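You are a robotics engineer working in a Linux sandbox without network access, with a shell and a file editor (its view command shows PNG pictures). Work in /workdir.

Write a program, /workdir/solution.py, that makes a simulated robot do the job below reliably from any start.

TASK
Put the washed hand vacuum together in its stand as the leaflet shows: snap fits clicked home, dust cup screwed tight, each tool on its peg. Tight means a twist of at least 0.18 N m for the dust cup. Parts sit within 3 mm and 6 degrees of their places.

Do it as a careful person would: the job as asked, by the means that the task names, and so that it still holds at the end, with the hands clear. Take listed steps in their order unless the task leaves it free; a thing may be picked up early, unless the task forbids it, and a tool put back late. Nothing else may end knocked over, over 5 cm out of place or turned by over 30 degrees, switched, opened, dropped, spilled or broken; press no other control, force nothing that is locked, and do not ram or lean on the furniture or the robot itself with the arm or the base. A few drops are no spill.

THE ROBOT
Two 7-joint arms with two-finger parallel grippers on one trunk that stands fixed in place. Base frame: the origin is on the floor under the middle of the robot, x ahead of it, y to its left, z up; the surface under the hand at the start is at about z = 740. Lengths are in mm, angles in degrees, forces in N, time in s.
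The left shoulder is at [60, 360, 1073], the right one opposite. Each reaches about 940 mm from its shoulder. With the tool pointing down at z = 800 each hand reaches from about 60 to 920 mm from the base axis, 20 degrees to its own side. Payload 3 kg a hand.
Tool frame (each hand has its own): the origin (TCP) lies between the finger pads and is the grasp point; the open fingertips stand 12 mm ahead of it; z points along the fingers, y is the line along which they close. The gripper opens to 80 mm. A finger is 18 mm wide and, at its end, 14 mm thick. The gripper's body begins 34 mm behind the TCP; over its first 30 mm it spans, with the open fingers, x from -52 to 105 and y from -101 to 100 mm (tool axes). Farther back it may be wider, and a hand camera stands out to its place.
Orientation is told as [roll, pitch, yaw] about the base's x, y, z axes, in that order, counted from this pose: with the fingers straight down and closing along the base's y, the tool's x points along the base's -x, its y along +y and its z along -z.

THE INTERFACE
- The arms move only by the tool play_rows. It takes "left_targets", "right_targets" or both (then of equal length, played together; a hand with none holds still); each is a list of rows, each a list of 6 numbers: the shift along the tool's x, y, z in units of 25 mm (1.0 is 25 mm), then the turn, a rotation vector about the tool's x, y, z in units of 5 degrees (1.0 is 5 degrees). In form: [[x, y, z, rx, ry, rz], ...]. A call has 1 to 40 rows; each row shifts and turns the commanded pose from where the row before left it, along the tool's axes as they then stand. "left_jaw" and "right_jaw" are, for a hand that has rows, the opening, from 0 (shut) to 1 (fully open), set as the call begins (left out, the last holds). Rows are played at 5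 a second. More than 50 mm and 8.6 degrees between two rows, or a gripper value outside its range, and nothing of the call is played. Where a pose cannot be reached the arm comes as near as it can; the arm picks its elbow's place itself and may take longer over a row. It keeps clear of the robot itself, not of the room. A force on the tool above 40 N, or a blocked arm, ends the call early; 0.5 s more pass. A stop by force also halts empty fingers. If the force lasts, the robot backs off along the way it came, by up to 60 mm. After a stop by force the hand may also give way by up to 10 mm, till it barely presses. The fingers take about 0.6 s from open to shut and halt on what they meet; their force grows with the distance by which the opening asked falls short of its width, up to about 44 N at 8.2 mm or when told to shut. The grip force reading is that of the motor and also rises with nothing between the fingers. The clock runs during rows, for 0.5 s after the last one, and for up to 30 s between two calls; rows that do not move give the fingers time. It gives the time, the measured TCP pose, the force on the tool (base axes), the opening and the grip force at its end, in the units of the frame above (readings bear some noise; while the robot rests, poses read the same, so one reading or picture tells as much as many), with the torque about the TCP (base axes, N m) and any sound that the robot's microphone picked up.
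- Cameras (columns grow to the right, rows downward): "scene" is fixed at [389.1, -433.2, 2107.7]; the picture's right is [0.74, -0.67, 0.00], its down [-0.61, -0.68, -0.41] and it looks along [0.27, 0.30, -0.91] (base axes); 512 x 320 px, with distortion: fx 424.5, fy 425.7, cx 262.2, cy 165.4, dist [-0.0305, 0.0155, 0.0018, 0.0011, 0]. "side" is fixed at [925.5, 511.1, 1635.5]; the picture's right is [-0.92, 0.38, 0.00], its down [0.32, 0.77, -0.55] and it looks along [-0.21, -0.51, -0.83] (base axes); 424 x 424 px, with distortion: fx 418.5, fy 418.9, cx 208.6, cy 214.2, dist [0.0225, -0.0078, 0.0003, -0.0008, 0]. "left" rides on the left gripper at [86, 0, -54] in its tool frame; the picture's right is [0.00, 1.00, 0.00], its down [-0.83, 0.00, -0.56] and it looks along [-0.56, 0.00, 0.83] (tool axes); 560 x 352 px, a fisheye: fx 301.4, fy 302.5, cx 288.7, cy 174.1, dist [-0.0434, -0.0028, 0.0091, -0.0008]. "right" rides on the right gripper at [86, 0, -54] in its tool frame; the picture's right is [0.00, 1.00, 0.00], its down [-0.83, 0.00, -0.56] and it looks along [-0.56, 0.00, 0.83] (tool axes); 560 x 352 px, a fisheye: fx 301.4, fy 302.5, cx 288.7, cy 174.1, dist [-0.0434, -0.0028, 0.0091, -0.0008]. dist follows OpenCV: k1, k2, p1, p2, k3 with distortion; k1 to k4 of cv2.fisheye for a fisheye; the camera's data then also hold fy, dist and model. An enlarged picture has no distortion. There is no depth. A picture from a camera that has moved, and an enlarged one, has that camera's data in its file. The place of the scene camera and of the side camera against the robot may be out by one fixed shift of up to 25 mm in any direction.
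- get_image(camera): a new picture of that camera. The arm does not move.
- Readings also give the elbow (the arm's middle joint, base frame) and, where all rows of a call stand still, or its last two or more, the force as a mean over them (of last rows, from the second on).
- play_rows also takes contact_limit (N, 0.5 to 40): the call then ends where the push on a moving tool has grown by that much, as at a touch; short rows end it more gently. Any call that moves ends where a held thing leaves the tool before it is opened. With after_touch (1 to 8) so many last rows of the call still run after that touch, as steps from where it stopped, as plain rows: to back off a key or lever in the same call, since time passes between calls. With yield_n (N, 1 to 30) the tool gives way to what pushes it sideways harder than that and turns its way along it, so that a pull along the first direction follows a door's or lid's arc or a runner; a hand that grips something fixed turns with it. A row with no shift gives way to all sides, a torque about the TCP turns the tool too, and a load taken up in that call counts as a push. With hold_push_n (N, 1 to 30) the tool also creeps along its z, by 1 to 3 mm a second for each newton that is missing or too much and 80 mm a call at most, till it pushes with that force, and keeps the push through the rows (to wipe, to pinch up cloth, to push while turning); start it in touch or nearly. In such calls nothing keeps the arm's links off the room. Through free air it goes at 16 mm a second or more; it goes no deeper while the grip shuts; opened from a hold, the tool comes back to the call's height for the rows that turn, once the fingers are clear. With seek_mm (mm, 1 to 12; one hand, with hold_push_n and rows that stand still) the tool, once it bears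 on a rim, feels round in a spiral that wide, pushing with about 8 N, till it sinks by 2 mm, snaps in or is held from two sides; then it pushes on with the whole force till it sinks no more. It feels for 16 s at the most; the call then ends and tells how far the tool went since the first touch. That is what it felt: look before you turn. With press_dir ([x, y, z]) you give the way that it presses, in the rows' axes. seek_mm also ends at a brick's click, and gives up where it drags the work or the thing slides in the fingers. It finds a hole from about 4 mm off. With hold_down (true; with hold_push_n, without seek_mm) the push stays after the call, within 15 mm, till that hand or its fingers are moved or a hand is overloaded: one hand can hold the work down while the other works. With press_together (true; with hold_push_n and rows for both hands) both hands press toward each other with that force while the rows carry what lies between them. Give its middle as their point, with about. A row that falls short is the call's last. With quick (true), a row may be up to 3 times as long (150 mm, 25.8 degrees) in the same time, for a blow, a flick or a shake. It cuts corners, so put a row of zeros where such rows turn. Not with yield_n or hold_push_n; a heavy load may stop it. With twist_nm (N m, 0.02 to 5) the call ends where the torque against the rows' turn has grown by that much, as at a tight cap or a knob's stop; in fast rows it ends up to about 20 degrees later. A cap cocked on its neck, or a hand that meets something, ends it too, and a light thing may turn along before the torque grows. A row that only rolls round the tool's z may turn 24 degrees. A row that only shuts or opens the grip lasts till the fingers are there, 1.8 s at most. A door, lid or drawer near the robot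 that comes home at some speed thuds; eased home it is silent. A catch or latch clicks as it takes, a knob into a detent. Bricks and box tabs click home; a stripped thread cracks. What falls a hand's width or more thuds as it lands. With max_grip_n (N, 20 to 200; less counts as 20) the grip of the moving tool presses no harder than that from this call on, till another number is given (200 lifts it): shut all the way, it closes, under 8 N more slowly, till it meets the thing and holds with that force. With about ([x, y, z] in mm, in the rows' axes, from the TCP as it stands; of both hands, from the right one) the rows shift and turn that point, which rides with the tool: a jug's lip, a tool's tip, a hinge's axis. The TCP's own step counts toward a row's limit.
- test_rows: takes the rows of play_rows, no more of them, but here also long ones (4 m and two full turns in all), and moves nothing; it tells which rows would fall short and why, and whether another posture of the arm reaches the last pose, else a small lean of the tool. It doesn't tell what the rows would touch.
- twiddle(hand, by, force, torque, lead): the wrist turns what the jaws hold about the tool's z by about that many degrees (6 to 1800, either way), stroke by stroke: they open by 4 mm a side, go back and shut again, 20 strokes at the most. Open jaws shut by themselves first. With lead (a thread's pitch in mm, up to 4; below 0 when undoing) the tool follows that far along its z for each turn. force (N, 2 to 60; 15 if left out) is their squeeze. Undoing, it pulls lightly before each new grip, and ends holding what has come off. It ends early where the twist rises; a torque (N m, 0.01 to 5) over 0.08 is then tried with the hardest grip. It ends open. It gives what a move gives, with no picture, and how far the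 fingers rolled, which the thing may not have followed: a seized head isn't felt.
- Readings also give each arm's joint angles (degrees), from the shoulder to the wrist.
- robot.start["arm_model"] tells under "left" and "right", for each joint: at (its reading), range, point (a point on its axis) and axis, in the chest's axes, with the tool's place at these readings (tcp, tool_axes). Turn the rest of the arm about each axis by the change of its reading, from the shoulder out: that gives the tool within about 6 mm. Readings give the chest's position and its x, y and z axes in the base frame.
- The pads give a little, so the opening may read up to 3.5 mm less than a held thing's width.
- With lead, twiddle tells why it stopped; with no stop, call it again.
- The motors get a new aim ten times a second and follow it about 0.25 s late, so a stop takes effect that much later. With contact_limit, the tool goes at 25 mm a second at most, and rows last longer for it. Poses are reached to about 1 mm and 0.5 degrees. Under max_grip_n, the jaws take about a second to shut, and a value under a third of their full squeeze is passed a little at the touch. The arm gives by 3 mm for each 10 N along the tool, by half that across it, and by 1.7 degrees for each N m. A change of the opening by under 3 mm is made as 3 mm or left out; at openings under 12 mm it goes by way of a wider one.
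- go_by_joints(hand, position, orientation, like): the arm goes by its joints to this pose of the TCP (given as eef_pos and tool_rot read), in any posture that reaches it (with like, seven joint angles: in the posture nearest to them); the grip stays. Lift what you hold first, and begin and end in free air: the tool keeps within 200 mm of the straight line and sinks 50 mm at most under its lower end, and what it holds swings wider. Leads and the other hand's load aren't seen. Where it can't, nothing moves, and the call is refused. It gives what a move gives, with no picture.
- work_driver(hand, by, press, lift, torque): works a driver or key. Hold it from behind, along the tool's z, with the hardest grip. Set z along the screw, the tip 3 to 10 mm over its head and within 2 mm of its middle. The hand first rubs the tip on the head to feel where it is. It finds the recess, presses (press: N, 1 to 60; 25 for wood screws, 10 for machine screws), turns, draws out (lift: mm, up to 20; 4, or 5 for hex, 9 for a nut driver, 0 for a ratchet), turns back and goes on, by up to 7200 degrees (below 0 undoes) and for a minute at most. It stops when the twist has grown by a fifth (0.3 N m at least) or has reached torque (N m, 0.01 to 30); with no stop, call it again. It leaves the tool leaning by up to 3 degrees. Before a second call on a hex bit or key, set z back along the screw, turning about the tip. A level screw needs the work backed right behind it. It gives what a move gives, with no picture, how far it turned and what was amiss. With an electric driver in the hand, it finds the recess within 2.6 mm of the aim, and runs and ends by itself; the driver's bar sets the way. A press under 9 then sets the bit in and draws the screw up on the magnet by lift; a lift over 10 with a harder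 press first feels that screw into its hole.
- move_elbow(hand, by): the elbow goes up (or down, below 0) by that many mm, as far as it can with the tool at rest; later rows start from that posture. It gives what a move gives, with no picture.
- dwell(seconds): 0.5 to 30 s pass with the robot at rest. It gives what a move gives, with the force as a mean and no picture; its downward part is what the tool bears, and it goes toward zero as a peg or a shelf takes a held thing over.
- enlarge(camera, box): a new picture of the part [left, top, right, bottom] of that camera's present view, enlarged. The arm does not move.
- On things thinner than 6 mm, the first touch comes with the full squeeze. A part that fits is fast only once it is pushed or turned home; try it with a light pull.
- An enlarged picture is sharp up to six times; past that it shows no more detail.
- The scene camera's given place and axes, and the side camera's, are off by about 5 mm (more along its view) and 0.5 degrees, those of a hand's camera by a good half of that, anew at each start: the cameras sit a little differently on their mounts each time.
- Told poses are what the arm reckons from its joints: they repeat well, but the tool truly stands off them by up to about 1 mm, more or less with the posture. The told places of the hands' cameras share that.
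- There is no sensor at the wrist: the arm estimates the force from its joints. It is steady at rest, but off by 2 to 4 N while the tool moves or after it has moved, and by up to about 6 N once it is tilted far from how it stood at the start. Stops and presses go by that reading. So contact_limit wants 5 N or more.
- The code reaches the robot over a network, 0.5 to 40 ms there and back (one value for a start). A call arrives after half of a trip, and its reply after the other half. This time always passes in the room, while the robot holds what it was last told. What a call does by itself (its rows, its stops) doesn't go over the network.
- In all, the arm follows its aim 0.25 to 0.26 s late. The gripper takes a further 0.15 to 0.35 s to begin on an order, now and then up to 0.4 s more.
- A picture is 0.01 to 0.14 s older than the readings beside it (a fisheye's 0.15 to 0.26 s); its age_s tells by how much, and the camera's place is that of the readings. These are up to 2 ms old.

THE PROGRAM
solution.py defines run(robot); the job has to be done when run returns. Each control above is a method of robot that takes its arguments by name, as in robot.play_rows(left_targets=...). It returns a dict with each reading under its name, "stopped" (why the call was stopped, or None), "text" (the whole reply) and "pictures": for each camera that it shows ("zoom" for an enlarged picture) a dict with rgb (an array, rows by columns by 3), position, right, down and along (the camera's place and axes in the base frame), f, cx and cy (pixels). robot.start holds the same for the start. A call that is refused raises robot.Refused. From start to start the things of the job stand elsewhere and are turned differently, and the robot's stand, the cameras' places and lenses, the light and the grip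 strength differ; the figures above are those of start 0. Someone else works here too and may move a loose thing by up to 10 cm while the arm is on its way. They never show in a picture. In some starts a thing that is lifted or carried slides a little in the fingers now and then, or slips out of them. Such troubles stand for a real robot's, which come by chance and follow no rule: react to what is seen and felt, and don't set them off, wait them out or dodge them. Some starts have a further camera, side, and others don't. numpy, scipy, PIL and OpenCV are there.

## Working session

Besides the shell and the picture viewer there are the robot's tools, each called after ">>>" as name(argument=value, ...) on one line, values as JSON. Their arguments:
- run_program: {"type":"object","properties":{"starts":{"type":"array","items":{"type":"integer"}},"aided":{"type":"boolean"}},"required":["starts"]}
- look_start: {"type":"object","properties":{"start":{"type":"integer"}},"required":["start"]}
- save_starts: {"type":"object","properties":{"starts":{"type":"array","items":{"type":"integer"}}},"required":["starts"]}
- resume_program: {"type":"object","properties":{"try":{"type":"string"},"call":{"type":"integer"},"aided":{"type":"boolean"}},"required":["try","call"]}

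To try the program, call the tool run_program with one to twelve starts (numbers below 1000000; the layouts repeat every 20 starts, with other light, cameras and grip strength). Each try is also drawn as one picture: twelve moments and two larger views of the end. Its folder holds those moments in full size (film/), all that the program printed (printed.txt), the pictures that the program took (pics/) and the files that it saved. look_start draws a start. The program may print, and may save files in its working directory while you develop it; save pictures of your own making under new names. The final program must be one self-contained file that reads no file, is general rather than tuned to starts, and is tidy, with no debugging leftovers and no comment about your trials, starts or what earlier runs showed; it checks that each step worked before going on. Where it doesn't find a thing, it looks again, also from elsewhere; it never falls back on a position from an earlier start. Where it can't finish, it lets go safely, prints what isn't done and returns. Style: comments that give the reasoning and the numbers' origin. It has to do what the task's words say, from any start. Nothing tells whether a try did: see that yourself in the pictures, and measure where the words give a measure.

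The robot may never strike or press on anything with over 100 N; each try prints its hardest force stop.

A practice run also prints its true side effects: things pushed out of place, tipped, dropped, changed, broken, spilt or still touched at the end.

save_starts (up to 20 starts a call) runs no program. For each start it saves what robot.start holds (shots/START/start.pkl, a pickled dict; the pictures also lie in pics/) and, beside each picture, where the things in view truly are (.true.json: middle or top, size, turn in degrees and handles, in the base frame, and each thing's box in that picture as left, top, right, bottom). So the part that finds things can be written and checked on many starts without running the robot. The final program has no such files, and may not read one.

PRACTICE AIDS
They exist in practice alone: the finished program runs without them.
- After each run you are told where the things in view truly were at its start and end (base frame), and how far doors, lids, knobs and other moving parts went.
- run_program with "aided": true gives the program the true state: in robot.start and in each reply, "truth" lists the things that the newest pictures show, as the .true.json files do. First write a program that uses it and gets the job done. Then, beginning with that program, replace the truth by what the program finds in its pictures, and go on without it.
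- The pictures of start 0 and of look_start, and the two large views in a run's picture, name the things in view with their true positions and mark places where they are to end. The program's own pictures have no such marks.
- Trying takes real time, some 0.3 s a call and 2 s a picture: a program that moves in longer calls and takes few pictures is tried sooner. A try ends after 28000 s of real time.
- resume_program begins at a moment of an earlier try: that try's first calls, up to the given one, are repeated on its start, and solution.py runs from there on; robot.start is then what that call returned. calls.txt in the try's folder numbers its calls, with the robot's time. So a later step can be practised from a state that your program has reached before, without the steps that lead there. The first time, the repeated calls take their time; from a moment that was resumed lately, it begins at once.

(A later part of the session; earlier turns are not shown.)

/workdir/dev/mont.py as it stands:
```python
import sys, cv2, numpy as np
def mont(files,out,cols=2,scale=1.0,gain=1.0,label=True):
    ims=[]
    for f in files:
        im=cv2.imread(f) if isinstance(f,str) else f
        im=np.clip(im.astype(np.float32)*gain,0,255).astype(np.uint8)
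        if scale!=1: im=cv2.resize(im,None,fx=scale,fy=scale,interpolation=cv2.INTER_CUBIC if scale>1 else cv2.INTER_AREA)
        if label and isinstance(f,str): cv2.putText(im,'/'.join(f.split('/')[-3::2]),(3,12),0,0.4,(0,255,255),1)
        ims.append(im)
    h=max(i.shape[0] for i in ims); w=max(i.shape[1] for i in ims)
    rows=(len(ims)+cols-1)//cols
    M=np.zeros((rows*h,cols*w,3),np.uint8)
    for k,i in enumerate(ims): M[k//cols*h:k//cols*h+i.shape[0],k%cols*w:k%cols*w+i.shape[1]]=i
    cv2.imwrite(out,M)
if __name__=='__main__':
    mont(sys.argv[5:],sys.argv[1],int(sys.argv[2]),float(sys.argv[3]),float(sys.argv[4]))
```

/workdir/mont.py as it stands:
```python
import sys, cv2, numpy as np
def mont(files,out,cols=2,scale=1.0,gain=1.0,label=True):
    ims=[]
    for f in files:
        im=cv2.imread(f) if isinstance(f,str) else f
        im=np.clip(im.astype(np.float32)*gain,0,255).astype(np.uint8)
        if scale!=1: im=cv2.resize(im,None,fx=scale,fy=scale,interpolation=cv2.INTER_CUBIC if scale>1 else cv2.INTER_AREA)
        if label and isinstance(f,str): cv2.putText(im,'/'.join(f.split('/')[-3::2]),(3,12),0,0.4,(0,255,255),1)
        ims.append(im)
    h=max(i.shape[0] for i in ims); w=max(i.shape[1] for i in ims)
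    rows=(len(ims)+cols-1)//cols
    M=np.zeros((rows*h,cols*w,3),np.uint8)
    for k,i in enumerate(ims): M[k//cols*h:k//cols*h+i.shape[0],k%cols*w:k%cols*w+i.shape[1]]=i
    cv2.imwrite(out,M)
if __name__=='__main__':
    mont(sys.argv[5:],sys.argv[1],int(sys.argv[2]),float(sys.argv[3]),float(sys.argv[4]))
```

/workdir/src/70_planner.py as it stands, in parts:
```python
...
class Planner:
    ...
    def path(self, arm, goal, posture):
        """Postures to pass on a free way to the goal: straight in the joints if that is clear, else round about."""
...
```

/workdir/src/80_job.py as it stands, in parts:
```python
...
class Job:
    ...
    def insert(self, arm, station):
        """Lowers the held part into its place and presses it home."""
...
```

```bash
cd /workdir && grep -v '^[0-9]* go_b' runs/030_start0/log.txt | awk '/>> survey/{s=1} /   map/{s=0} !s' | grep -v '   map' | cut -c1-220 | sed -n '1,400p' | awk '/>> install filter/{p=1} p' | head -150
```

```text
>> install filter cpu 37
>> take filter cost 3.3 rise 130 72 grasp [-6.0, 0.0, 24.0, 1.0, 0.0, -0.0] cpu 39
159 play l n4 [778.0, 65.8, 961.4] [0.0, 0.1, -29.9] F [0.4, -1.3, -3.2] Tz -0.14 w 35.3 0.1 
161 play l n3 [833.9, 264.4, 895.8] [-0.1, -2.3, -7.1] F [-1.0, -1.3, 0.9] Tz 0.07 w 35.3 0.1 
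   fit 27 filter share 0.74 at [829.2, 264.6, 758.5] tilt 89.2 moved [-1.0, -0.1, -1.0] 1.7 deg | truth [830.0, 263.0, 759.0] 90 err [-0.8, 1.6, -0.5]
163 play l n8 [832.6, 264.2, 796.9] [-0.2, -0.9, -6.3] F [1.9, -0.7, 3.5] Tz -0.15 w 35.3 0.0 
   fit 28 filter share 0.09 at [828.7, 264.4, 760.9] tilt 85.5 moved [-0.5, -0.2, 2.4] 3.7 deg | truth [799.0, 330.0, 759.0] 90 err [29.7, -65.6, 1.9]
!! TROUBLE in take the filter isn't where it was
!! TROUBLE in install the filter isn't where it was
>> recover cpu 40
165 play r n4 [420.1, -419.4, 1060.0] [0.1, 0.0, 0.2] F [0.0, -1.8, 0.4] Tz 0.15 w 80.1 0.1 
166 play l n4 [832.6, 264.2, 796.9] [-0.2, -0.9, -6.3] F [2.0, -0.6, 3.6] Tz -0.16 w 45.1 0.0 
167 play l n8 [832.6, 263.9, 896.3] [-0.2, -0.9, -6.3] F [-0.6, -1.3, -0.8] Tz -0.11 w 45.1 0.0 
172 play l n3 [420.6, 419.6, 1059.7] [0.0, 0.0, -0.3] F [3.0, 0.2, 2.1] Tz 0.04 w 45.1 0.0 
>> install filter cpu 61
>> take filter cost 2.5 rise 130 48 grasp [-3.86, 0.0, 28.6, 0.64, 0.0, -0.77] cpu 66
223 play l n4 [420.2, 420.1, 1060.1] [0.0, 0.0, 0.0] F [-0.4, 0.8, 1.8] Tz 0.03 w 35.3 0.0 
227 play l n3 [795.6, 338.9, 893.8] [0.1, 47.6, 119.4] F [2.4, 1.0, 0.3] Tz -0.36 w 35.3 0.1 
   fit 29 filter share 0.69 at [798.6, 331.5, 760.5] tilt 88.3 moved [-1.1, 0.0, 1.2] 1.1 deg | truth [799.0, 330.0, 759.0] 90 err [-0.4, 1.5, 1.5]
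229 play l n8 [794.0, 339.4, 797.0] [-0.2, 48.3, 118.2] F [2.4, 0.5, 0.7] Tz -0.23 w 35.3 0.1 
   fit 30 filter share 0.67 at [798.9, 331.0, 760.7] tilt 88.4 moved [0.3, -0.5, 0.1] 0.2 deg | truth [799.0, 330.0, 759.0] 90 err [-0.1, 1.0, 1.7]
   fit 31 filter share 0.62 at [798.7, 331.2, 761.2] tilt 89.2 moved [-0.1, 0.2, 0.5] 0.8 deg | truth [799.0, 330.0, 759.0] 90 err [-0.3, 1.2, 2.2]
231 play l n10 [794.6, 338.6, 764.8] [-0.5, 49.2, 117.9] F [2.8, 0.1, -0.4] Tz -0.18 w 35.3 0.0 
232 play l n4 [794.6, 338.6, 764.9] [-0.5, 49.2, 117.8] F [2.9, 0.1, -0.4] Tz -0.22 w 24.1 29.8 
233 play l n10 [794.7, 338.3, 779.4] [-0.5, 49.2, 117.9] F [1.9, -0.3, -2.6] Tz -0.27 w 24.1 29.6 
234 play l n9 [794.2, 338.6, 894.9] [-0.6, 49.2, 117.8] F [2.5, -0.1, 0.3] Tz -0.34 w 24.1 30.1 
   fit 32 filter share 0.60 at [798.5, 330.8, 890.3] tilt 88.3 moved [0.2, -0.2, -0.6] 0.9 deg | truth [799.0, 330.0, 888.0] 90 err [-0.5, 0.8, 2.3]
<< take True
>> insert left cpu 66
239 play l n3 [775.2, 68.2, 965.2] [-0.1, -39.3, -30.1] F [2.1, -0.1, 1.0] Tz -0.05 w 24.1 29.2 
   fit 33 filter share 0.67 at [779.1, 65.9, 955.7] tilt 0.5 moved [0.2, 0.0, -0.5] 0.3 deg | truth [781.0, 65.0, 956.0] 179 err [-1.9, 0.9, -0.3]
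   fit 34 motor share 0.63 at [777.2, 66.3, 859.0] tilt 0.0 moved [-1.4, 0.4, -0.0] 0.0 deg | truth [779.0, 65.0, 859.0] 0 err [-1.8, 1.3, -0.0]
241 play l n4 [773.7, 68.1, 965.3] [0.0, -38.8, -30.2] F [2.6, 0.1, -0.1] Tz -0.25 w 24.1 29.7 
242 play l n5 [773.2, 68.5, 935.5] [0.0, -38.8, -30.2] F [2.5, 0.4, 1.5] Tz -0.02 w 24.1 30.0 
   fit 35 filter share 0.66 at [777.2, 66.3, 926.2] tilt 0.2 moved [0.1, 0.0, 0.2] 0.2 deg | truth [779.0, 65.0, 926.0] 178 err [-1.8, 1.3, 0.2]
   fit 36 motor share 0.64 at [777.0, 66.1, 859.1] tilt 0.0 moved [-0.2, -0.2, 0.1] 0.0 deg | truth [779.0, 65.0, 859.0] 0 err [-2.0, 1.1, 0.1]
244 play l n4 [773.3, 68.6, 931.9] [0.0, -38.8, -30.2] F [3.3, 0.1, 2.0] Tz -0.06 w 24.1 29.2 
245 play l n14 [773.3, 68.3, 929.7] [0.2, -39.3, -30.2] F [3.9, 1.2, 1.9] Tz -0.36 w 24.1 29.3 stopped in row 8 (left hand): the force on the tool changed by as much as was asked; the commanded pose now li
246 play l n5 [773.3, 68.0, 933.9] [0.2, -39.3, -30.2] F [3.5, 0.8, -0.7] Tz -0.39 w 24.1 30.2 
247 play l n4 [773.2, 68.4, 935.0] [0.2, -39.3, -30.2] F [3.5, 0.4, -0.9] Tz -0.39 w 24.1 29.7 
   fit 37 filter share 0.66 at [777.3, 66.1, 925.8] tilt 0.6 moved [0.1, -0.1, 0.1] 0.2 deg | truth [779.0, 65.0, 925.0] 179 err [-1.7, 1.1, 0.8]
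   fit 38 motor share 0.65 at [776.9, 66.1, 859.2] tilt 0.0 moved [-0.2, 0.0, 0.0] 0.0 deg | truth [779.0, 65.0, 859.0] 0 err [-2.1, 1.1, 0.2]
249 play l n4 [773.3, 68.0, 932.4] [-0.3, -38.7, -29.9] F [2.6, 0.0, 1.0] Tz -0.28 w 24.1 29.7 
250 play l n14 [773.0, 68.2, 929.8] [0.0, -38.9, -30.1] F [2.8, -0.1, -0.4] Tz -0.16 w 24.1 29.6 stopped in row 8 (left hand): the force on the tool changed by as much as was asked; the commanded pose now li
251 play l n5 [773.1, 68.3, 934.0] [-0.1, -38.9, -30.1] F [2.5, 0.1, -1.8] Tz 0.03 w 24.1 29.2 
252 play l n4 [772.9, 68.7, 935.2] [0.0, -38.9, -30.1] F [2.3, 0.8, -1.9] Tz -0.09 w 24.1 29.4 
   fit 39 filter share 0.65 at [777.0, 66.4, 926.1] tilt 0.5 moved [0.1, -0.0, 0.1] 0.4 deg | truth [779.0, 65.0, 926.0] 178 err [-2.0, 1.4, 0.1]
   fit 40 motor share 0.64 at [776.8, 66.3, 859.3] tilt 0.0 moved [-0.1, 0.2, 0.1] 0.0 deg | truth [779.0, 65.0, 859.0] 0 err [-2.2, 1.3, 0.3]
254 play l n4 [774.3, 68.3, 932.2] [0.1, -38.4, -30.2] F [1.9, 0.6, 0.1] Tz -0.07 w 24.1 29.6 
255 play l n14 [774.8, 68.7, 929.7] [0.2, -38.8, -30.2] F [1.6, -0.3, 0.9] Tz -0.24 w 24.1 29.0 stopped in row 7 (left hand): the force on the tool changed by as much as was asked; the commanded pose now li
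256 play l n5 [773.9, 68.9, 934.2] [0.3, -38.3, -30.3] F [1.8, 0.2, -2.1] Tz -0.24 w 24.1 30.0 
257 play l n4 [773.3, 68.1, 935.0] [0.3, -38.3, -30.3] F [2.5, 0.7, -2.4] Tz -0.07 w 24.1 29.1 
   fit 41 filter share 0.66 at [777.3, 65.9, 925.8] tilt 0.3 moved [-0.0, 0.1, 0.0] 0.1 deg | truth [779.0, 65.0, 925.0] 178 err [-1.7, 0.9, 0.8]
   fit 42 motor share 0.65 at [776.8, 66.3, 859.2] tilt 0.0 moved [-0.1, -0.0, -0.0] 0.0 deg | truth [778.0, 65.0, 859.0] 0 err [-1.2, 1.3, 0.2]
259 play l n4 [772.1, 68.9, 932.3] [0.3, -38.4, -30.3] F [2.6, 0.5, -0.1] Tz -0.11 w 24.1 29.3 
260 play l n14 [772.0, 69.5, 929.9] [0.3, -38.3, -30.3] F [2.9, 0.8, 1.1] Tz -0.21 w 24.1 29.6 stopped in row 7 (left hand): the force on the tool changed by as much as was asked; the commanded pose now li
261 play l n5 [772.1, 69.0, 934.5] [0.3, -38.4, -30.3] F [3.2, 0.7, -1.5] Tz -0.45 w 24.1 29.3 
262 play l n4 [772.8, 68.4, 935.1] [0.3, -38.3, -30.3] F [2.7, 0.6, -1.4] Tz -0.38 w 24.1 29.4 
   fit 43 filter share 0.66 at [776.7, 66.3, 926.1] tilt 0.4 moved [-0.2, 0.0, 0.1] 0.2 deg | truth [778.0, 65.0, 926.0] 178 err [-1.3, 1.3, 0.1]
   fit 44 motor share 0.64 at [776.7, 66.3, 859.2] tilt 0.0 moved [-0.0, 0.0, -0.0] 0.0 deg | truth [779.0, 65.0, 859.0] 0 err [-2.3, 1.3, 0.2]
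264 play l n4 [773.5, 67.5, 932.4] [0.3, -38.3, -30.3] F [1.7, -0.2, 0.3] Tz -0.06 w 24.1 29.5 
265 play l n14 [773.7, 67.7, 930.0] [0.0, -38.3, -30.0] F [1.0, -0.1, 0.9] Tz -0.11 w 24.1 29.1 stopped in row 7 (left hand): the force on the tool changed by as much as was asked; the commanded pose now li
266 play l n5 [773.7, 67.6, 934.2] [0.0, -38.4, -30.1] F [0.8, -0.2, -1.1] Tz -0.07 w 24.1 29.2 
267 play l n4 [772.9, 68.1, 935.1] [0.0, -38.4, -30.1] F [1.5, 0.2, -1.1] Tz -0.16 w 24.1 29.5 
   fit 45 filter share 0.67 at [776.9, 66.0, 925.9] tilt 0.3 moved [0.1, 0.0, -0.2] 0.1 deg | truth [779.0, 65.0, 925.0] 178 err [-2.1, 1.0, 0.9]
   fit 46 motor share 0.64 at [776.7, 66.4, 859.2] tilt 0.0 moved [-0.0, 0.1, -0.0] 0.0 deg | truth [779.0, 65.0, 859.0] 0 err [-2.3, 1.4, 0.2]
269 play l n4 [772.5, 70.0, 932.4] [0.0, -38.4, -30.1] F [1.7, -0.1, 0.9] Tz -0.14 w 24.1 29.7 
270 play l n14 [772.7, 69.5, 930.2] [0.2, -38.3, -30.2] F [1.8, 1.5, 0.8] Tz -0.36 w 24.1 28.9 stopped in row 7 (left hand): the force on the tool changed by as much as was asked; the commanded pose now li
271 play l n5 [772.7, 69.6, 933.5] [0.2, -38.3, -30.2] F [1.8, 1.3, -1.1] Tz -0.27 w 24.1 29.5 
272 play l n4 [772.2, 68.8, 934.4] [0.2, -38.3, -30.2] F [2.1, 1.7, -0.9] Tz -0.18 w 24.1 29.7 
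   fit 47 filter share 0.67 at [776.1, 66.8, 925.3] tilt 0.4 moved [-0.1, 0.1, 0.2] 0.2 deg | truth [778.0, 66.0, 925.0] 178 err [-1.9, 0.8, 0.3]
   fit 48 motor share 0.63 at [776.7, 66.5, 859.2] tilt 0.0 moved [0.1, 0.1, 0.0] 0.0 deg | truth [779.0, 65.0, 859.0] 0 err [-2.3, 1.5, 0.2]
274 play l n4 [771.6, 67.5, 932.2] [0.3, -37.8, -30.3] F [1.5, 0.7, -0.1] Tz -0.08 w 24.1 29.4 
275 play l n14 [772.0, 67.2, 930.0] [0.4, -38.2, -30.3] F [1.2, 0.5, 0.4] Tz -0.16 w 24.1 29.6 stopped in row 6 (left hand): the force on the tool changed by as much as was asked; the commanded pose now li
276 play l n5 [772.0, 67.6, 934.1] [-0.2, -38.1, -29.9] F [1.7, 0.0, -1.3] Tz -0.08 w 24.1 29.2 
277 play l n4 [772.5, 68.3, 935.0] [-0.2, -38.1, -29.9] F [1.5, -0.9, -1.3] Tz 0.04 w 24.1 28.6 
   fit 49 filter share 0.67 at [776.4, 66.2, 925.7] tilt 0.4 moved [0.1, -0.0, -0.2] 0.2 deg | truth [778.0, 65.0, 925.0] 177 err [-1.6, 1.2, 0.7]
   fit 50 motor share 0.64 at [776.7, 66.4, 859.2] tilt 0.0 moved [-0.0, -0.1, -0.0] 0.0 deg | truth [779.0, 65.0, 859.0] 0 err [-2.3, 1.4, 0.2]
279 play l n4 [773.7, 69.5, 932.5] [-0.1, -37.6, -30.0] F [1.2, -1.8, 0.4] Tz -0.03 w 24.1 29.2 
280 play l n14 [773.9, 69.5, 930.0] [0.0, -38.0, -30.0] F [2.3, -1.1, 0.9] Tz -0.07 w 24.1 29.2 stopped in row 7 (left hand): the force on the tool changed by as much as was asked; the commanded pose now li
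281 play l n5 [774.0, 69.4, 934.2] [0.1, -37.6, -30.1] F [1.6, 0.1, -2.7] Tz -0.13 w 24.1 29.5 
282 play l n4 [773.0, 68.3, 935.7] [0.1, -37.6, -30.1] F [1.8, 0.2, -2.7] Tz -0.2 w 24.1 29.4 
   fit 51 filter share 0.66 at [776.9, 66.3, 926.4] tilt 0.2 moved [-0.0, 0.0, -0.0] 0.0 deg | truth [778.0, 65.0, 926.0] 177 err [-1.1, 1.3, 0.4]
   fit 52 motor share 0.62 at [777.0, 66.3, 859.3] tilt 0.0 moved [0.2, -0.1, 0.1] 0.0 deg | truth [779.0, 65.0, 859.0] 0 err [-2.0, 1.3, 0.3]
284 play l n4 [775.0, 68.1, 932.8] [0.1, -37.5, -30.1] F [1.7, -0.8, -1.2] Tz -0.14 w 24.1 29.5 
285 play l n14 [775.2, 68.1, 929.8] [0.1, -37.9, -30.2] F [1.4, -0.2, -0.3] Tz -0.05 w 24.1 29.3 stopped in row 7 (left hand): the force on the tool changed by as much as was asked; the commanded pose now li
286 play l n5 [775.2, 68.1, 934.0] [0.1, -37.9, -30.2] F [1.3, -0.1, -2.6] Tz -0.28 w 24.1 29.4 
287 play l n4 [772.7, 68.8, 935.4] [0.1, -37.9, -30.2] F [1.8, -0.3, -2.6] Tz -0.19 w 24.1 29.1 
   fit 53 filter share 0.67 at [776.6, 66.8, 926.2] tilt 0.2 moved [0.1, -0.0, 0.1] 0.1 deg | truth [778.0, 66.0, 926.0] 177 err [-1.4, 0.8, 0.2]
   fit 54 motor share 0.63 at [776.7, 66.3, 859.1] tilt 0.0 moved [-0.2, -0.1, -0.1] 0.0 deg | truth [779.0, 65.0, 859.0] 0 err [-2.3, 1.3, 0.1]
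289 play l n4 [770.0, 69.7, 933.0] [0.2, -37.9, -30.2] F [2.8, 0.0, -1.0] Tz -0.31 w 24.1 30.1 
290 play l n14 [770.4, 69.6, 930.1] [0.2, -37.9, -30.2] F [1.6, 0.2, 0.3] Tz -0.31 w 24.1 29.5 stopped in row 6 (left hand): the force on the tool changed by as much as was asked; the commanded pose now li
291 play l n5 [769.8, 69.7, 934.5] [0.1, -37.9, -30.2] F [1.4, -0.7, -2.7] Tz -0.29 w 24.1 29.0 
292 play l n4 [772.4, 68.1, 935.3] [0.1, -37.9, -30.2] F [0.9, 0.2, -1.0] Tz -0.13 w 24.1 29.7 
   fit 55 filter share 0.66 at [776.4, 66.0, 925.8] tilt 0.7 moved [0.1, -0.1, -0.3] 0.5 deg | truth [778.0, 65.0, 925.0] 177 err [-1.6, 1.0, 0.8]
   fit 56 motor share 0.62 at [776.7, 66.2, 859.1] tilt 0.0 moved [-0.1, -0.1, -0.0] 0.0 deg | truth [779.0, 65.0, 859.0] 0 err [-2.3, 1.2, 0.1]
294 play l n4 [773.3, 66.1, 932.8] [-0.3, -37.3, -29.9] F [2.3, 0.4, 0.4] Tz -0.3 w 24.1 29.9 
295 play l n14 [773.4, 65.8, 929.9] [-0.2, -37.6, -29.9] F [2.1, -0.5, 1.4] Tz -0.1 w 24.1 29.1 stopped in row 7 (left hand): the force on the tool changed by as much as was asked; the commanded pose now li
296 play l n5 [773.6, 66.2, 934.7] [-0.1, -37.1, -30.0] F [3.3, -1.2, -2.0] Tz -0.19 w 24.1 29.5 
297 play l n4 [772.0, 68.9, 936.2] [-0.1, -37.1, -30.0] F [3.6, -2.1, -0.9] Tz -0.17 w 24.1 30.0 
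   fit 57 filter share 0.67 at [776.0, 66.8, 926.6] tilt 0.5 moved [0.1, -0.1, 0.0] 0.4 deg | truth [777.0, 66.0, 926.0] 176 err [-1.0, 0.8, 0.6]
   fit 58 motor share 0.62 at [776.8, 66.3, 859.2] tilt 0.0 moved [0.1, 0.2, 0.1] 0.0 deg | truth [779.0, 65.0, 859.0] 0 err [-2.2, 1.3, 0.2]
299 play l n4 [772.4, 71.2, 933.1] [-0.2, -37.6, -29.9] F [3.1, -2.1, -0.8] Tz -0.3 w 24.1 29.4 
300 play l n14 [772.5, 71.5, 930.3] [-0.2, -37.6, -29.9] F [2.8, -0.8, 0.3] Tz -0.05 w 24.1 29.3 stopped in row 7 (left hand): the force on the tool changed by as much as was asked; the commanded pose now li
301 play l n5 [772.6, 71.2, 934.6] [-0.2, -37.6, -29.9] F [3.5, -0.9, -1.6] Tz -0.36 w 24.1 29.5 
302 play l n4 [771.9, 69.1, 935.6] [-0.2, -37.6, -29.9] F [3.7, 0.1, -1.4] Tz -0.17 w 24.1 29.2 
   fit 59 filter share 0.67 at [775.9, 67.0, 926.3] tilt 0.1 moved [-0.0, 0.1, 0.2] 0.1 deg | truth [777.0, 66.0, 926.0] 177 err [-1.1, 1.0, 0.3]
   fit 60 motor share 0.63 at [776.9, 66.4, 859.2] tilt 0.0 moved [0.1, 0.0, -0.0] 0.0 deg | truth [779.0, 65.0, 859.0] 0 err [-2.1, 1.4, 0.2]
304 play l n4 [771.0, 66.8, 932.1] [-0.2, -37.6, -29.9] F [4.5, 0.3, 1.1] Tz -0.24 w 24.1 29.5 
305 play l n14 [771.2, 66.6, 930.0] [-0.1, -38.0, -30.0] F [3.2, 0.3, 0.5] Tz -0.37 w 24.1 29.3 stopped in row 7 (left hand): the force on the tool changed by as much as was asked; the commanded pose now li
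306 play l n5 [770.8, 66.5, 934.3] [-0.1, -38.0, -30.0] F [2.7, 0.0, -2.5] Tz -0.34 w 24.1 29.2 
307 play l n4 [772.4, 68.5, 935.5] [-0.1, -38.0, -30.0] F [2.1, -0.9, -1.9] Tz -0.26 w 24.1 29.3 
   fit 61 filter share 0.67 at [776.5, 66.4, 926.3] tilt 0.6 moved [0.0, -0.0, 0.1] 0.3 deg | truth [778.0, 65.0, 926.0] 177 err [-1.5, 1.4, 0.3]
   fit 62 motor share 0.63 at [777.0, 66.2, 859.2] tilt 0.0 moved [0.1, -0.2, 0.0] 0.0 deg | truth [779.0, 65.0, 859.0] 0 err [-2.0, 1.2, 0.2]
309 play l n4 [774.0, 69.8, 932.5] [0.0, -37.5, -30.1] F [3.0, -0.4, -0.8] Tz -0.14 w 24.1 29.6 
310 play l n14 [774.4, 70.1, 930.0] [0.1, -37.8, -30.1] F [2.5, -0.1, -0.9] Tz -0.12 w 24.1 29.9 stopped in row 7 (left hand): the force on the tool changed by as much as was asked; the commanded pose now li
311 play l n5 [774.4, 69.5, 935.0] [0.2, -37.4, -30.2] F [2.9, -0.6, -3.1] Tz -0.17 w 24.1 29.1 
!! TROUBLE in insert the filter doesn't go in
!! TROUBLE in install the filter doesn't go in
>> recover cpu 69
312 play r n4 [420.0, -419.4, 1059.8] [0.0, -0.1, 0.1] F [-0.5, -0.8, 1.0] Tz -0.13 w 80.1 0.1 
313 play l n4 [774.4, 69.8, 946.0] [0.2, -37.4, -30.2] F [3.3, -0.8, -3.7] Tz -0.13 w 24.1 29.1 
>> put_down left cpu 69
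317 play l n3 [795.0, 339.6, 896.2] [-0.6, 51.9, 117.6] F [2.9, -1.1, -0.6] Tz -0.27 w 24.1 28.8 
   fit 63 filter share 0.61 at [798.9, 331.9, 891.6] tilt 89.0 moved [-0.2, 0.5, 0.0] 0.3 deg | truth [800.0, 331.0, 890.0] 87 err [-1.1, 0.9, 1.6]
319 play l n9 [794.2, 338.3, 778.2] [-0.6, 51.9, 117.6] F [2.9, 0.9, 2.3] Tz -0.39 w 24.1 29.5 
320 play l n10 [794.3, 338.3, 765.7] [-0.6, 51.9, 117.6] F [3.4, 0.0, 1.9] Tz -0.33 w 24.1 29.7 
321 play l n4 [794.3, 338.3, 765.7] [-0.6, 51.9, 117.6] F [3.3, 0.1, 2.1] Tz -0.34 w 31.9 0.0 
322 play l n10 [794.8, 338.9, 895.5] [-0.6, 51.9, 117.6] F [4.5, -0.6, -0.4] Tz -0.55 w 31.9 0.1 
323 play l n4 [794.7, 338.9, 895.5] [-0.6, 51.9, 117.6] F [4.4, -0.7, -0.5] Tz -0.54 w 42.0 0.0 
327 play l n3 [419.9, 419.9, 1060.0] [0.0, 0.0, 0.2] F [2.6, -0.9, 1.8] Tz -0.06 w 42.0 0.0 
>> install filter cpu 89
>> take filter cost 2.5 rise 130 48 grasp [-3.86, 0.0, 28.6, 0.64, 0.0, -0.77] cpu 93
378 play l n4 [420.2, 419.5, 1059.6] [0.0, 0.0, 0.0] F [1.0, -0.4, 0.8] Tz -0.07 w 35.0 0.0 
382 play l n3 [795.8, 337.3, 893.2] [0.1, 48.0, 119.0] F [1.9, 0.0, 0.5] Tz -0.23 w 35.0 0.0 
   fit 64 filter share 0.69 at [798.6, 330.6, 760.3] tilt 88.6 moved [-0.9, -0.1, 0.9] 1.0 deg | truth [800.0, 329.0, 759.0] 90 err [-1.4, 1.6, 1.3]
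384 play l n8 [795.1, 337.6, 796.8] [-0.3, 48.5, 118.2] F [2.2, 0.5, 0.4] Tz -0.28 w 35.0 0.0 
   fit 65 filter share 0.67 at [799.1, 330.1, 760.3] tilt 88.3 moved [0.5, -0.5, 0.1] 0.3 deg | truth [800.0, 329.0, 759.0] 90 err [-0.9, 1.1, 1.3]
   fit 66 filter share 0.58 at [798.8, 330.4, 760.7] tilt 89.2 moved [-0.3, 0.3, 0.4] 0.8 deg | truth [800.0, 329.0, 759.0] 90 err [-1.2, 1.4, 1.7]
386 play l n10 [794.9, 337.7, 764.7] [-0.4, 49.0, 117.5] F [4.7, -0.2, 0.1] Tz -0.35 w 35.0 0.0 
387 play l n4 [794.9, 337.6, 764.6] [-0.4, 49.0, 117.5] F [4.8, -0.2, 0.0] Tz -0.37 w 24.1 26.2 
388 play l n10 [794.8, 337.4, 778.6] [-0.4, 49.0, 117.5] F [3.2, -0.9, -3.0] Tz -0.22 w 24.1 26.3 
389 play l n9 [794.4, 337.7, 893.8] [-0.4, 49.0, 117.5] F [1.9, 0.2, -2.1] Tz -0.35 w 24.1 27.0 
   fit 67 filter share 0.62 at [798.3, 330.8, 889.0] tilt 86.3 moved [-0.1, 0.7, -0.8] 2.7 deg | truth [799.0, 330.0, 888.0] 90 err [-0.7, 0.8, 1.0]
<< take True
>> insert left cpu 94
394 play l n3 [775.0, 67.9, 964.3] [0.0, -37.2, -30.2] F [2.9, -0.4, -0.3] Tz -0.01 w 24.1 27.0 
   fit 68 filter share 0.68 at [778.8, 65.4, 955.2] tilt 0.4 moved [0.2, -0.1, -0.9] 0.4 deg | truth [780.0, 65.0, 955.0] 176 err [-1.2, 0.4, 0.2]
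   fit 69 motor share 0.64 at [777.5, 66.0, 859.2] tilt 0.0 moved [-0.9, -0.0, 0.2] 0.0 deg | truth [779.0, 65.0, 859.0] 0 err [-1.5, 1.0, 0.2]
396 play l n4 [774.1, 68.8, 965.4] [0.1, -36.7, -30.3] F [3.0, -0.9, -0.5] Tz -0.1 w 24.1 26.9 
```

```bash
cd /workdir && python -c "
import sys; sys.path.insert(0,'dev')
from mont import mont
d='runs/030_start0/'
mont([d+'fit%03d.jpg'%k for k in (27,29,30,32,33,35)],'/tmp/m.png',3,1.0,1.0)
" && grep -v '^[0-9]* go_b' runs/030_start0/log.txt | awk '/>> survey/{s=1} /   map/{s=0} !s' | cut -c1-200 | awk '/>> install filter/{exit} 1' | grep -v '^[0-9]* play'
```

```text
   map stand [777.3, -28.0, 763.0] 0 [-0.7, 2.0, -0.0]
   map first tray [751.9, -328.0, 745.0] 0
   map second tray [754.4, 272.5, 745.0] 0
   map leaflet [1030.2, -108.9, 869.3] 60
   map brush [716.2, -254.0, 772.2] 0 [-0.8, 2.0, 0.2]
   map filter [830.2, 264.7, 759.5] 88 [0.2, 1.7, 1.5]
   map cone [651.4, -300.3, 765.0] 0 [-0.6, 1.7, -0.0]
   map strainer [662.9, 200.6, 768.4] 0 [-1.1, 0.6, 0.4]
   map ring [760.3, 222.5, 760.4] 0 [-0.7, 0.5, 0.4]
   map crevice [784.8, -317.2, 788.7] 0 [-0.2, 1.8, 0.7]
   map mattress [890.1, -446.2, 769.0] 0 [-0.9, 1.8, -0.0]
   map tube [818.6, -247.0, 795.7] 0 [-0.4, 2.0, -0.3]
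   map foam [665.8, 313.6, 764.2] 0 [-0.2, 1.6, 0.2]
   map motor [727.9, 306.3, 770.8] 92 [-0.1, 1.3, 0.8]
   map battery [825.7, 359.1, 779.4] 0 [0.7, 1.1, -0.6]
   map cup [844.8, -305.8, 770.6] 90 [-1.2, 1.2, -0.4]
   map boss [760.5, 222.5, 753.9] 0
>> install battery cpu 29
>> take battery cost 0.1 rise 130 130 grasp [0.0, 0.0, 52.0, 0.0, 0.0, -1.0] cpu 29
   fit 1 battery share 0.73 at [824.6, 358.3, 779.5] tilt 0.2 moved [-1.1, -0.8, 0.1] 0.0 deg | truth [825.0, 358.0, 780.0] 0 err [-0.4, 0.3, -0.5]
   fit 2 battery share 0.77 at [823.9, 358.5, 780.0] tilt 0.2 moved [-0.8, 0.2, 0.6] 0.0 deg | truth [825.0, 358.0, 780.0] 0 err [-1.1, 0.5, 0.0]
   fit 3 battery share 0.72 at [824.3, 358.3, 780.0] tilt 0.2 moved [0.4, -0.1, -0.1] 0.0 deg | truth [825.0, 358.0, 780.0] 0 err [-0.7, 0.3, -0.0]
   fit 4 battery share 0.78 at [824.2, 358.5, 909.9] tilt 1.1 moved [0.0, 0.5, 0.3] 0.9 deg | truth [825.0, 358.0, 910.0] 0 err [-0.8, 0.5, -0.1]
<< take True
>> insert left cpu 30
   fit 5 battery share 0.79 at [777.0, 67.3, 923.9] tilt 0.1 moved [0.0, 0.2, -0.1] 0.3 deg | truth [778.0, 66.0, 924.0] 1 err [-1.0, 1.3, -0.1]
   fit 6 stand share 0.46 at [777.9, -28.3, 762.3] tilt 0.0 moved [0.5, -0.3, -0.7] 0.1 deg | truth [778.0, -30.0, 763.0] 0 err [-0.1, 1.7, -0.7]
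   fit 7 battery share 0.77 at [777.5, 66.5, 825.2] tilt 0.2 moved [-0.0, -0.1, 0.1] 0.1 deg | truth [778.0, 66.0, 825.0] 1 err [-0.5, 0.5, 0.2]
   fit 8 stand share 0.55 at [777.7, -28.8, 762.3] tilt 0.0 moved [-0.2, -0.5, 0.0] 0.2 deg | truth [778.0, -30.0, 763.0] 0 err [-0.3, 1.2, -0.7]
>> press left cpu 31
>> sits_home left battery cpu 31
   fit 9 battery share 0.77 at [777.9, 66.7, 794.3] tilt 0.3 moved [0.0, 0.5, 0.9] 0.3 deg | truth [778.0, 65.0, 794.0] 0 err [-0.1, 1.7, 0.3]
<< sits_home True
>> install motor cpu 31
>> take motor cost 1.9 rise 130 48 grasp [5.64, 0.0, 50.05, -0.94, 0.0, -0.34] cpu 33
   fit 10 motor share 0.74 at [727.6, 306.8, 770.3] tilt 90.5 moved [-0.3, 0.5, -0.5] 1.5 deg | truth [728.0, 305.0, 771.0] 90 err [-0.4, 1.8, -0.7]
   fit 11 motor share 0.68 at [727.2, 306.4, 770.2] tilt 90.4 moved [-0.4, -0.3, -0.2] 0.1 deg | truth [728.0, 305.0, 771.0] 90 err [-0.8, 1.4, -0.8]
   fit 12 motor share 0.67 at [727.6, 306.6, 770.2] tilt 90.5 moved [0.4, 0.1, 0.0] 0.3 deg | truth [728.0, 305.0, 771.0] 90 err [-0.4, 1.6, -0.8]
   fit 13 motor share 0.82 at [727.5, 307.5, 900.6] tilt 90.7 moved [0.3, 0.3, 0.1] 0.7 deg | truth [729.0, 306.0, 901.0] 90 err [-1.5, 1.5, -0.4]
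<< take True
>> insert left cpu 34
   fit 14 motor share 0.67 at [778.6, 114.5, 906.7] tilt 0.5 moved [0.2, 0.3, 0.2] 0.4 deg | truth [779.0, 114.0, 905.0] 1 err [-0.4, 0.5, 1.7]
   fit 15 motor share 0.62 at [777.9, 67.0, 873.7] tilt 0.4 moved [-0.3, 0.2, 0.1] 0.4 deg | truth [779.0, 67.0, 872.0] 1 err [-1.1, -0.0, 1.7]
>> press left snap cpu 34
>> sits_home left motor cpu 34
   fit 16 motor share 0.64 at [777.8, 66.5, 860.9] tilt 1.1 moved [-0.1, -0.2, 2.6] 1.1 deg | truth [778.0, 65.0, 859.0] 0 err [-0.2, 1.5, 1.9]
<< sits_home False
>> tamp motor cpu 34
>> press left snap cpu 35
>> sits_home left motor cpu 35
   fit 17 motor share 0.69 at [777.8, 66.8, 859.1] tilt 0.2 moved [-0.1, 0.1, 0.8] 0.2 deg | truth [779.0, 65.0, 859.0] 0 err [-1.2, 1.8, 0.1]
<< sits_home True
>> install ring cpu 35
>> take ring cost 1.1 rise 130 72 grasp [0.0, 0.0, 5.5, 0.0, 0.0, -1.0] cpu 35
   fit 18 ring share 0.81 at [760.0, 223.2, 760.5] tilt 0.1 moved [-0.3, 0.7, 0.1] 0.0 deg | truth [761.0, 222.0, 760.0] 0 err [-1.0, 1.2, 0.5]
   fit 19 ring share 0.90 at [759.1, 222.5, 760.5] tilt 0.1 moved [-0.9, -0.8, 0.0] 0.0 deg | truth [761.0, 222.0, 760.0] 0 err [-1.9, 0.5, 0.5]
   fit 20 ring share 0.65 at [759.7, 222.8, 760.3] tilt 0.1 moved [0.6, 0.4, -0.2] 0.0 deg | truth [761.0, 222.0, 760.0] 0 err [-1.3, 0.8, 0.3]
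   fit 21 ring share 0.85 at [758.8, 223.2, 888.2] tilt 0.5 moved [-0.4, 0.9, -1.9] 0.3 deg | truth [761.0, 222.0, 888.0] 0 err [-2.2, 1.2, 0.2]
<< take True
>> insert left cpu 36
   fit 22 ring share 0.83 at [777.5, 66.8, 956.7] tilt 0.1 moved [-0.0, -0.2, 0.3] 0.0 deg | truth [779.0, 65.0, 956.0] 0 err [-1.5, 1.8, 0.7]
   fit 23 motor share 0.62 at [778.1, 66.3, 858.6] tilt 0.0 moved [0.3, -0.5, 0.3] 0.0 deg | truth [779.0, 65.0, 859.0] 0 err [-0.9, 1.3, -0.4]
   fit 24 ring share 0.83 at [777.7, 66.6, 907.7] tilt 0.1 moved [-0.2, 0.1, -0.5] 0.1 deg | truth [779.0, 65.0, 908.0] 0 err [-1.3, 1.6, -0.3]
   fit 25 motor share 0.70 at [777.5, 66.5, 858.7] tilt 0.0 moved [-0.6, 0.3, 0.1] 0.0 deg | truth [779.0, 65.0, 859.0] 0 err [-1.5, 1.5, -0.3]
>> press left cpu 36
>> sits_home left ring cpu 36
   fit 26 ring share 0.87 at [777.5, 66.8, 875.5] tilt 0.5 moved [0.0, 0.3, 0.2] 0.5 deg | truth [778.0, 66.0, 876.0] 0 err [-0.5, 0.8, -0.5]
<< sits_home True
```

View /tmp/m.png

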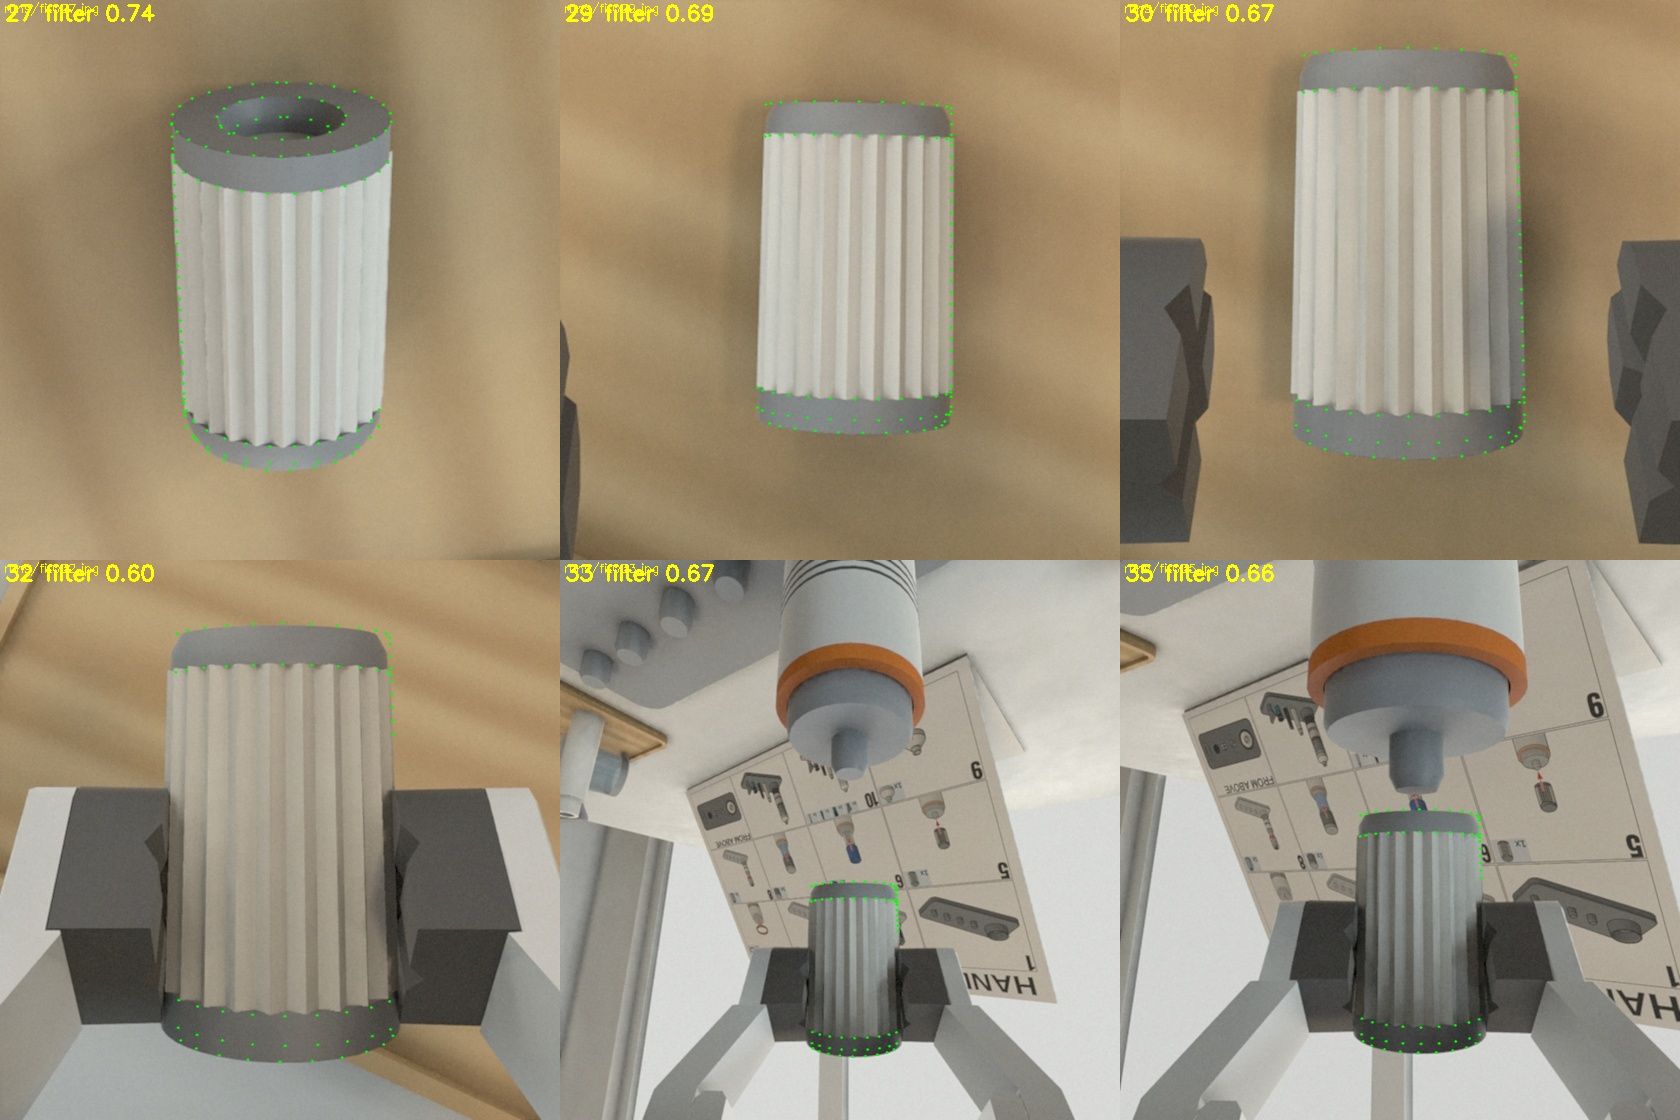

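```bash
cd /workdir && grep -v '^[0-9]* go_b' runs/030_start0/log.txt | awk '/>> survey/{s=1} /   map/{s=0} !s' | cut -c1-200 | awk '/^4[5-9][0-9] /{p=1} p' | grep -v -e '^[0-9]* play' -e 'map [^fs]' -e 'map first' -e 'map second' -e 'map stand' | tail -75
```

```text
>> sits_home left filter cpu 123
   fit 106 filter share 0.75 at [778.5, 66.1, 907.1] tilt 0.2 moved [-0.1, 0.1, -0.4] 0.2 deg | truth [779.0, 65.0, 908.0] 0 err [-0.5, 1.1, -0.9]
<< sits_home True
>> install foam cpu 123
>> take foam cost 0.2 rise 130 72 grasp [0.0, 0.0, 36.0, 0.0, 0.0, -1.0] cpu 123
   fit 107 foam share 0.86 at [665.8, 313.6, 764.7] tilt 0.2 moved [0.6, 0.1, 0.0] 0.0 deg | truth [666.0, 312.0, 764.0] 0 err [-0.2, 1.6, 0.7]
   fit 108 foam share 0.90 at [665.5, 312.9, 764.8] tilt 0.2 moved [-0.3, -0.7, 0.1] 0.0 deg | truth [666.0, 312.0, 764.0] 0 err [-0.5, 0.9, 0.8]
   fit 109 foam share 0.73 at [665.7, 313.4, 764.7] tilt 0.2 moved [0.2, 0.4, -0.0] 0.0 deg | truth [666.0, 312.0, 764.0] 0 err [-0.3, 1.4, 0.7]
   fit 110 foam share 0.80 at [665.9, 314.7, 894.0] tilt 0.2 moved [-0.2, 0.2, -0.2] 0.1 deg | truth [666.0, 314.0, 894.0] 0 err [-0.1, 0.7, -0.0]
<< take True
>> insert left cpu 124
   fit 111 foam share 0.77 at [778.9, 66.3, 977.3] tilt 0.4 moved [0.1, 0.0, -0.2] 0.1 deg | truth [779.0, 66.0, 977.0] 0 err [-0.1, 0.3, 0.3]
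   fit 112 filter share 0.57 at [778.7, 65.7, 907.6] tilt 0.0 moved [0.3, -0.4, 0.1] 0.0 deg | truth [779.0, 65.0, 908.0] 0 err [-0.3, 0.7, -0.4]
   fit 113 foam share 0.78 at [778.7, 66.1, 951.7] tilt 0.4 moved [0.0, 0.1, 0.0] 0.1 deg | truth [778.0, 66.0, 952.0] 0 err [0.7, 0.1, -0.3]
   fit 114 filter share 0.57 at [778.8, 65.6, 907.6] tilt 0.0 moved [0.1, -0.0, 0.1] 0.0 deg | truth [779.0, 65.0, 908.0] 0 err [-0.2, 0.6, -0.4]
>> press left cpu 124
>> sits_home left foam cpu 125
   fit 115 foam share 0.85 at [778.3, 65.9, 906.4] tilt 0.3 moved [-0.5, 0.3, 0.8] 0.3 deg | truth [778.0, 65.0, 906.0] 0 err [0.3, 0.9, 0.4]
<< sits_home True
>> install strainer cpu 125
>> take strainer cost 0.3 rise 130 72 grasp [0.0, 0.0, 40.0, 0.0, 0.0, -1.0] cpu 125
   fit 116 strainer share 0.69 at [663.8, 200.5, 768.9] tilt 0.9 moved [1.0, -0.2, 0.4] 0.6 deg | truth [664.0, 200.0, 768.0] 0 err [-0.2, 0.5, 0.9]
   fit 117 strainer share 0.71 at [663.6, 200.1, 769.0] tilt 0.9 moved [-0.2, -0.4, 0.1] 0.0 deg | truth [664.0, 200.0, 768.0] 0 err [-0.4, 0.1, 1.0]
   fit 118 strainer share 0.67 at [663.7, 200.3, 769.0] tilt 0.9 moved [0.0, 0.2, 0.0] 0.0 deg | truth [664.0, 200.0, 768.0] 0 err [-0.3, 0.3, 1.0]
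   fit 119 strainer share 0.83 at [662.0, 200.7, 899.8] tilt 0.3 moved [-1.0, 0.4, 1.0] 0.8 deg | truth [663.0, 200.0, 899.0] 0 err [-1.0, 0.7, 0.8]
<< take True
>> insert left cpu 125
   fit 120 strainer share 0.86 at [777.8, 66.7, 982.2] tilt 0.2 moved [-0.5, 0.3, 0.0] 0.1 deg | truth [779.0, 66.0, 981.0] 0 err [-1.2, 0.7, 1.2]
   fit 121 foam share 0.81 at [778.3, 65.8, 905.7] tilt 0.0 moved [0.0, -0.2, 0.1] 0.0 deg | truth [778.0, 65.0, 906.0] 0 err [0.3, 0.8, -0.3]
   fit 122 strainer share 0.91 at [778.2, 65.9, 956.7] tilt 0.3 moved [-0.1, 0.1, 0.3] 0.1 deg | truth [780.0, 65.0, 955.0] 0 err [-1.8, 0.9, 1.7]
   fit 123 foam share 0.80 at [778.3, 65.6, 905.8] tilt 0.0 moved [-0.0, -0.2, 0.1] 0.0 deg | truth [778.0, 65.0, 906.0] 0 err [0.3, 0.6, -0.2]
   fit 124 strainer share 0.90 at [778.3, 66.0, 956.1] tilt 0.3 moved [-0.0, 0.0, -0.1] 0.5 deg | truth [780.0, 65.0, 955.0] 0 err [-1.7, 1.0, 1.1]
   fit 125 foam share 0.33 at [776.8, 66.8, 905.6] tilt 0.0 moved [-1.4, 1.2, -0.2] 0.0 deg | truth [779.0, 65.0, 939.0] 0 err [-2.2, 1.8, -33.4]
!! TROUBLE in insert the foam isn't where it was
!! TROUBLE in install the foam isn't where it was
>> recover cpu 126
>> put_down left cpu 126
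   fit 126 strainer share 0.88 at [663.7, 200.2, 898.9] tilt 1.0 moved [-0.1, 0.0, 0.0] 0.0 deg | truth [666.0, 199.0, 897.0] 1 err [-2.3, 1.2, 1.9]
   map filter [778.4, 65.7, 908.0] 0 [-0.6, 0.7, 0.0]
   map foam [786.0, 67.9, 906.0] 0 [124.0, -134.1, 142.0]
   map strainer [661.5, 201.9, 768.6] 1 [-0.5, 0.9, 0.6]
>> install strainer cpu 146
>> take strainer cost 0.4 rise 130 72 grasp [0.0, 0.0, 40.0, 0.0, 0.0, -1.0] cpu 146
   fit 127 strainer share 0.70 at [661.9, 200.7, 768.6] tilt 0.9 moved [0.4, -1.2, 0.0] 0.0 deg | truth [662.0, 201.0, 768.0] 0 err [-0.1, -0.3, 0.6]
   fit 128 strainer share 0.71 at [662.2, 201.1, 768.7] tilt 0.9 moved [0.2, 0.4, 0.1] 0.0 deg | truth [662.0, 201.0, 768.0] 0 err [0.2, 0.1, 0.7]
   fit 129 strainer share 0.68 at [662.0, 200.8, 768.8] tilt 1.0 moved [-0.2, -0.3, 0.1] 0.0 deg | truth [662.0, 201.0, 768.0] 0 err [-0.0, -0.2, 0.8]
   fit 130 strainer share 0.82 at [660.0, 200.7, 899.6] tilt 0.3 moved [-1.6, 0.5, 1.1] 0.8 deg | truth [661.0, 200.0, 899.0] 0 err [-1.0, 0.7, 0.6]
<< take True
>> insert left cpu 147
   fit 131 strainer share 0.80 at [785.8, 68.5, 982.9] tilt 0.1 moved [-0.1, 0.0, 0.4] 0.0 deg | truth [787.0, 68.0, 982.0] 0 err [-1.2, 0.5, 0.9]
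   fit 132 foam share 0.23 at [786.2, 68.0, 906.0] tilt 0.0 moved [0.2, 0.2, 0.0] 0.0 deg | truth [662.0, 201.0, 764.0] 0 err [124.2, -133.0, 142.0]
!! TROUBLE in insert the foam isn't where it was
!! TROUBLE in install the foam isn't where it was
>> recover cpu 147
>> put_down left cpu 147
   fit 133 strainer share 0.85 at [663.4, 200.6, 898.9] tilt 1.0 moved [1.5, 0.0, -0.0] 0.2 deg | truth [665.0, 200.0, 898.0] 1 err [-1.6, 0.6, 0.9]
!! TROUBLE in put_down the left arm was stopped in row 6 (left hand): the force on the tool changed by as much as was asked; the commanded pose now lies on the row's line, as far along as the tool got
   map filter [778.3, 65.7, 908.0] 0 [-0.7, 0.7, -0.0]
   map foam [790.4, 71.4, 906.0] 0 [135.4, -131.6, 142.0]
   map strainer [654.6, 204.9, 768.4] 0 [-0.4, 0.9, 0.4]
>> install strainer cpu 167
>> take strainer cost 0.5 rise 130 72 grasp [0.0, 0.0, 40.0, 0.0, 0.0, -1.0] cpu 168
   fit 134 strainer share 0.73 at [654.5, 204.9, 769.4] tilt 0.1 moved [-0.2, 0.0, 1.0] 0.1 deg | truth [655.0, 204.0, 768.0] 0 err [-0.5, 0.9, 1.4]
   fit 135 strainer share 0.86 at [653.9, 204.8, 769.5] tilt 0.1 moved [-0.5, -0.2, 0.0] 0.0 deg | truth [655.0, 204.0, 768.0] 0 err [-1.1, 0.8, 1.5]
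   fit 136 strainer share 0.73 at [654.2, 204.9, 769.4] tilt 0.1 moved [0.3, 0.1, -0.0] 0.0 deg | truth [655.0, 204.0, 768.0] 0 err [-0.8, 0.9, 1.4]
   fit 137 strainer share 0.85 at [653.8, 205.4, 899.3] tilt 0.2 moved [-0.7, 0.2, 0.1] 0.3 deg | truth [655.0, 205.0, 898.0] 0 err [-1.2, 0.4, 1.3]
<< take True
>> insert left cpu 168
   fit 138 strainer share 0.84 at [790.3, 71.3, 982.7] tilt 0.2 moved [-0.1, 0.2, -0.0] 0.1 deg | truth [792.0, 71.0, 982.0] 0 err [-1.7, 0.3, 0.7]
   fit 139 foam share 0.10 at [790.6, 71.6, 906.0] tilt 0.0 moved [0.2, 0.2, 0.0] 0.0 deg | truth [655.0, 204.0, 764.0] 0 err [135.6, -132.4, 142.0]
!! TROUBLE in insert the foam isn't where it was
!! TROUBLE in install the foam isn't where it was
>> recover cpu 168
>> put_down left cpu 168
   fit 140 strainer share 0.84 at [653.9, 204.9, 899.7] tilt 0.4 moved [-0.0, -0.1, 0.3] 0.1 deg | truth [655.0, 204.0, 899.0] 1 err [-1.1, 0.9, 0.7]
```

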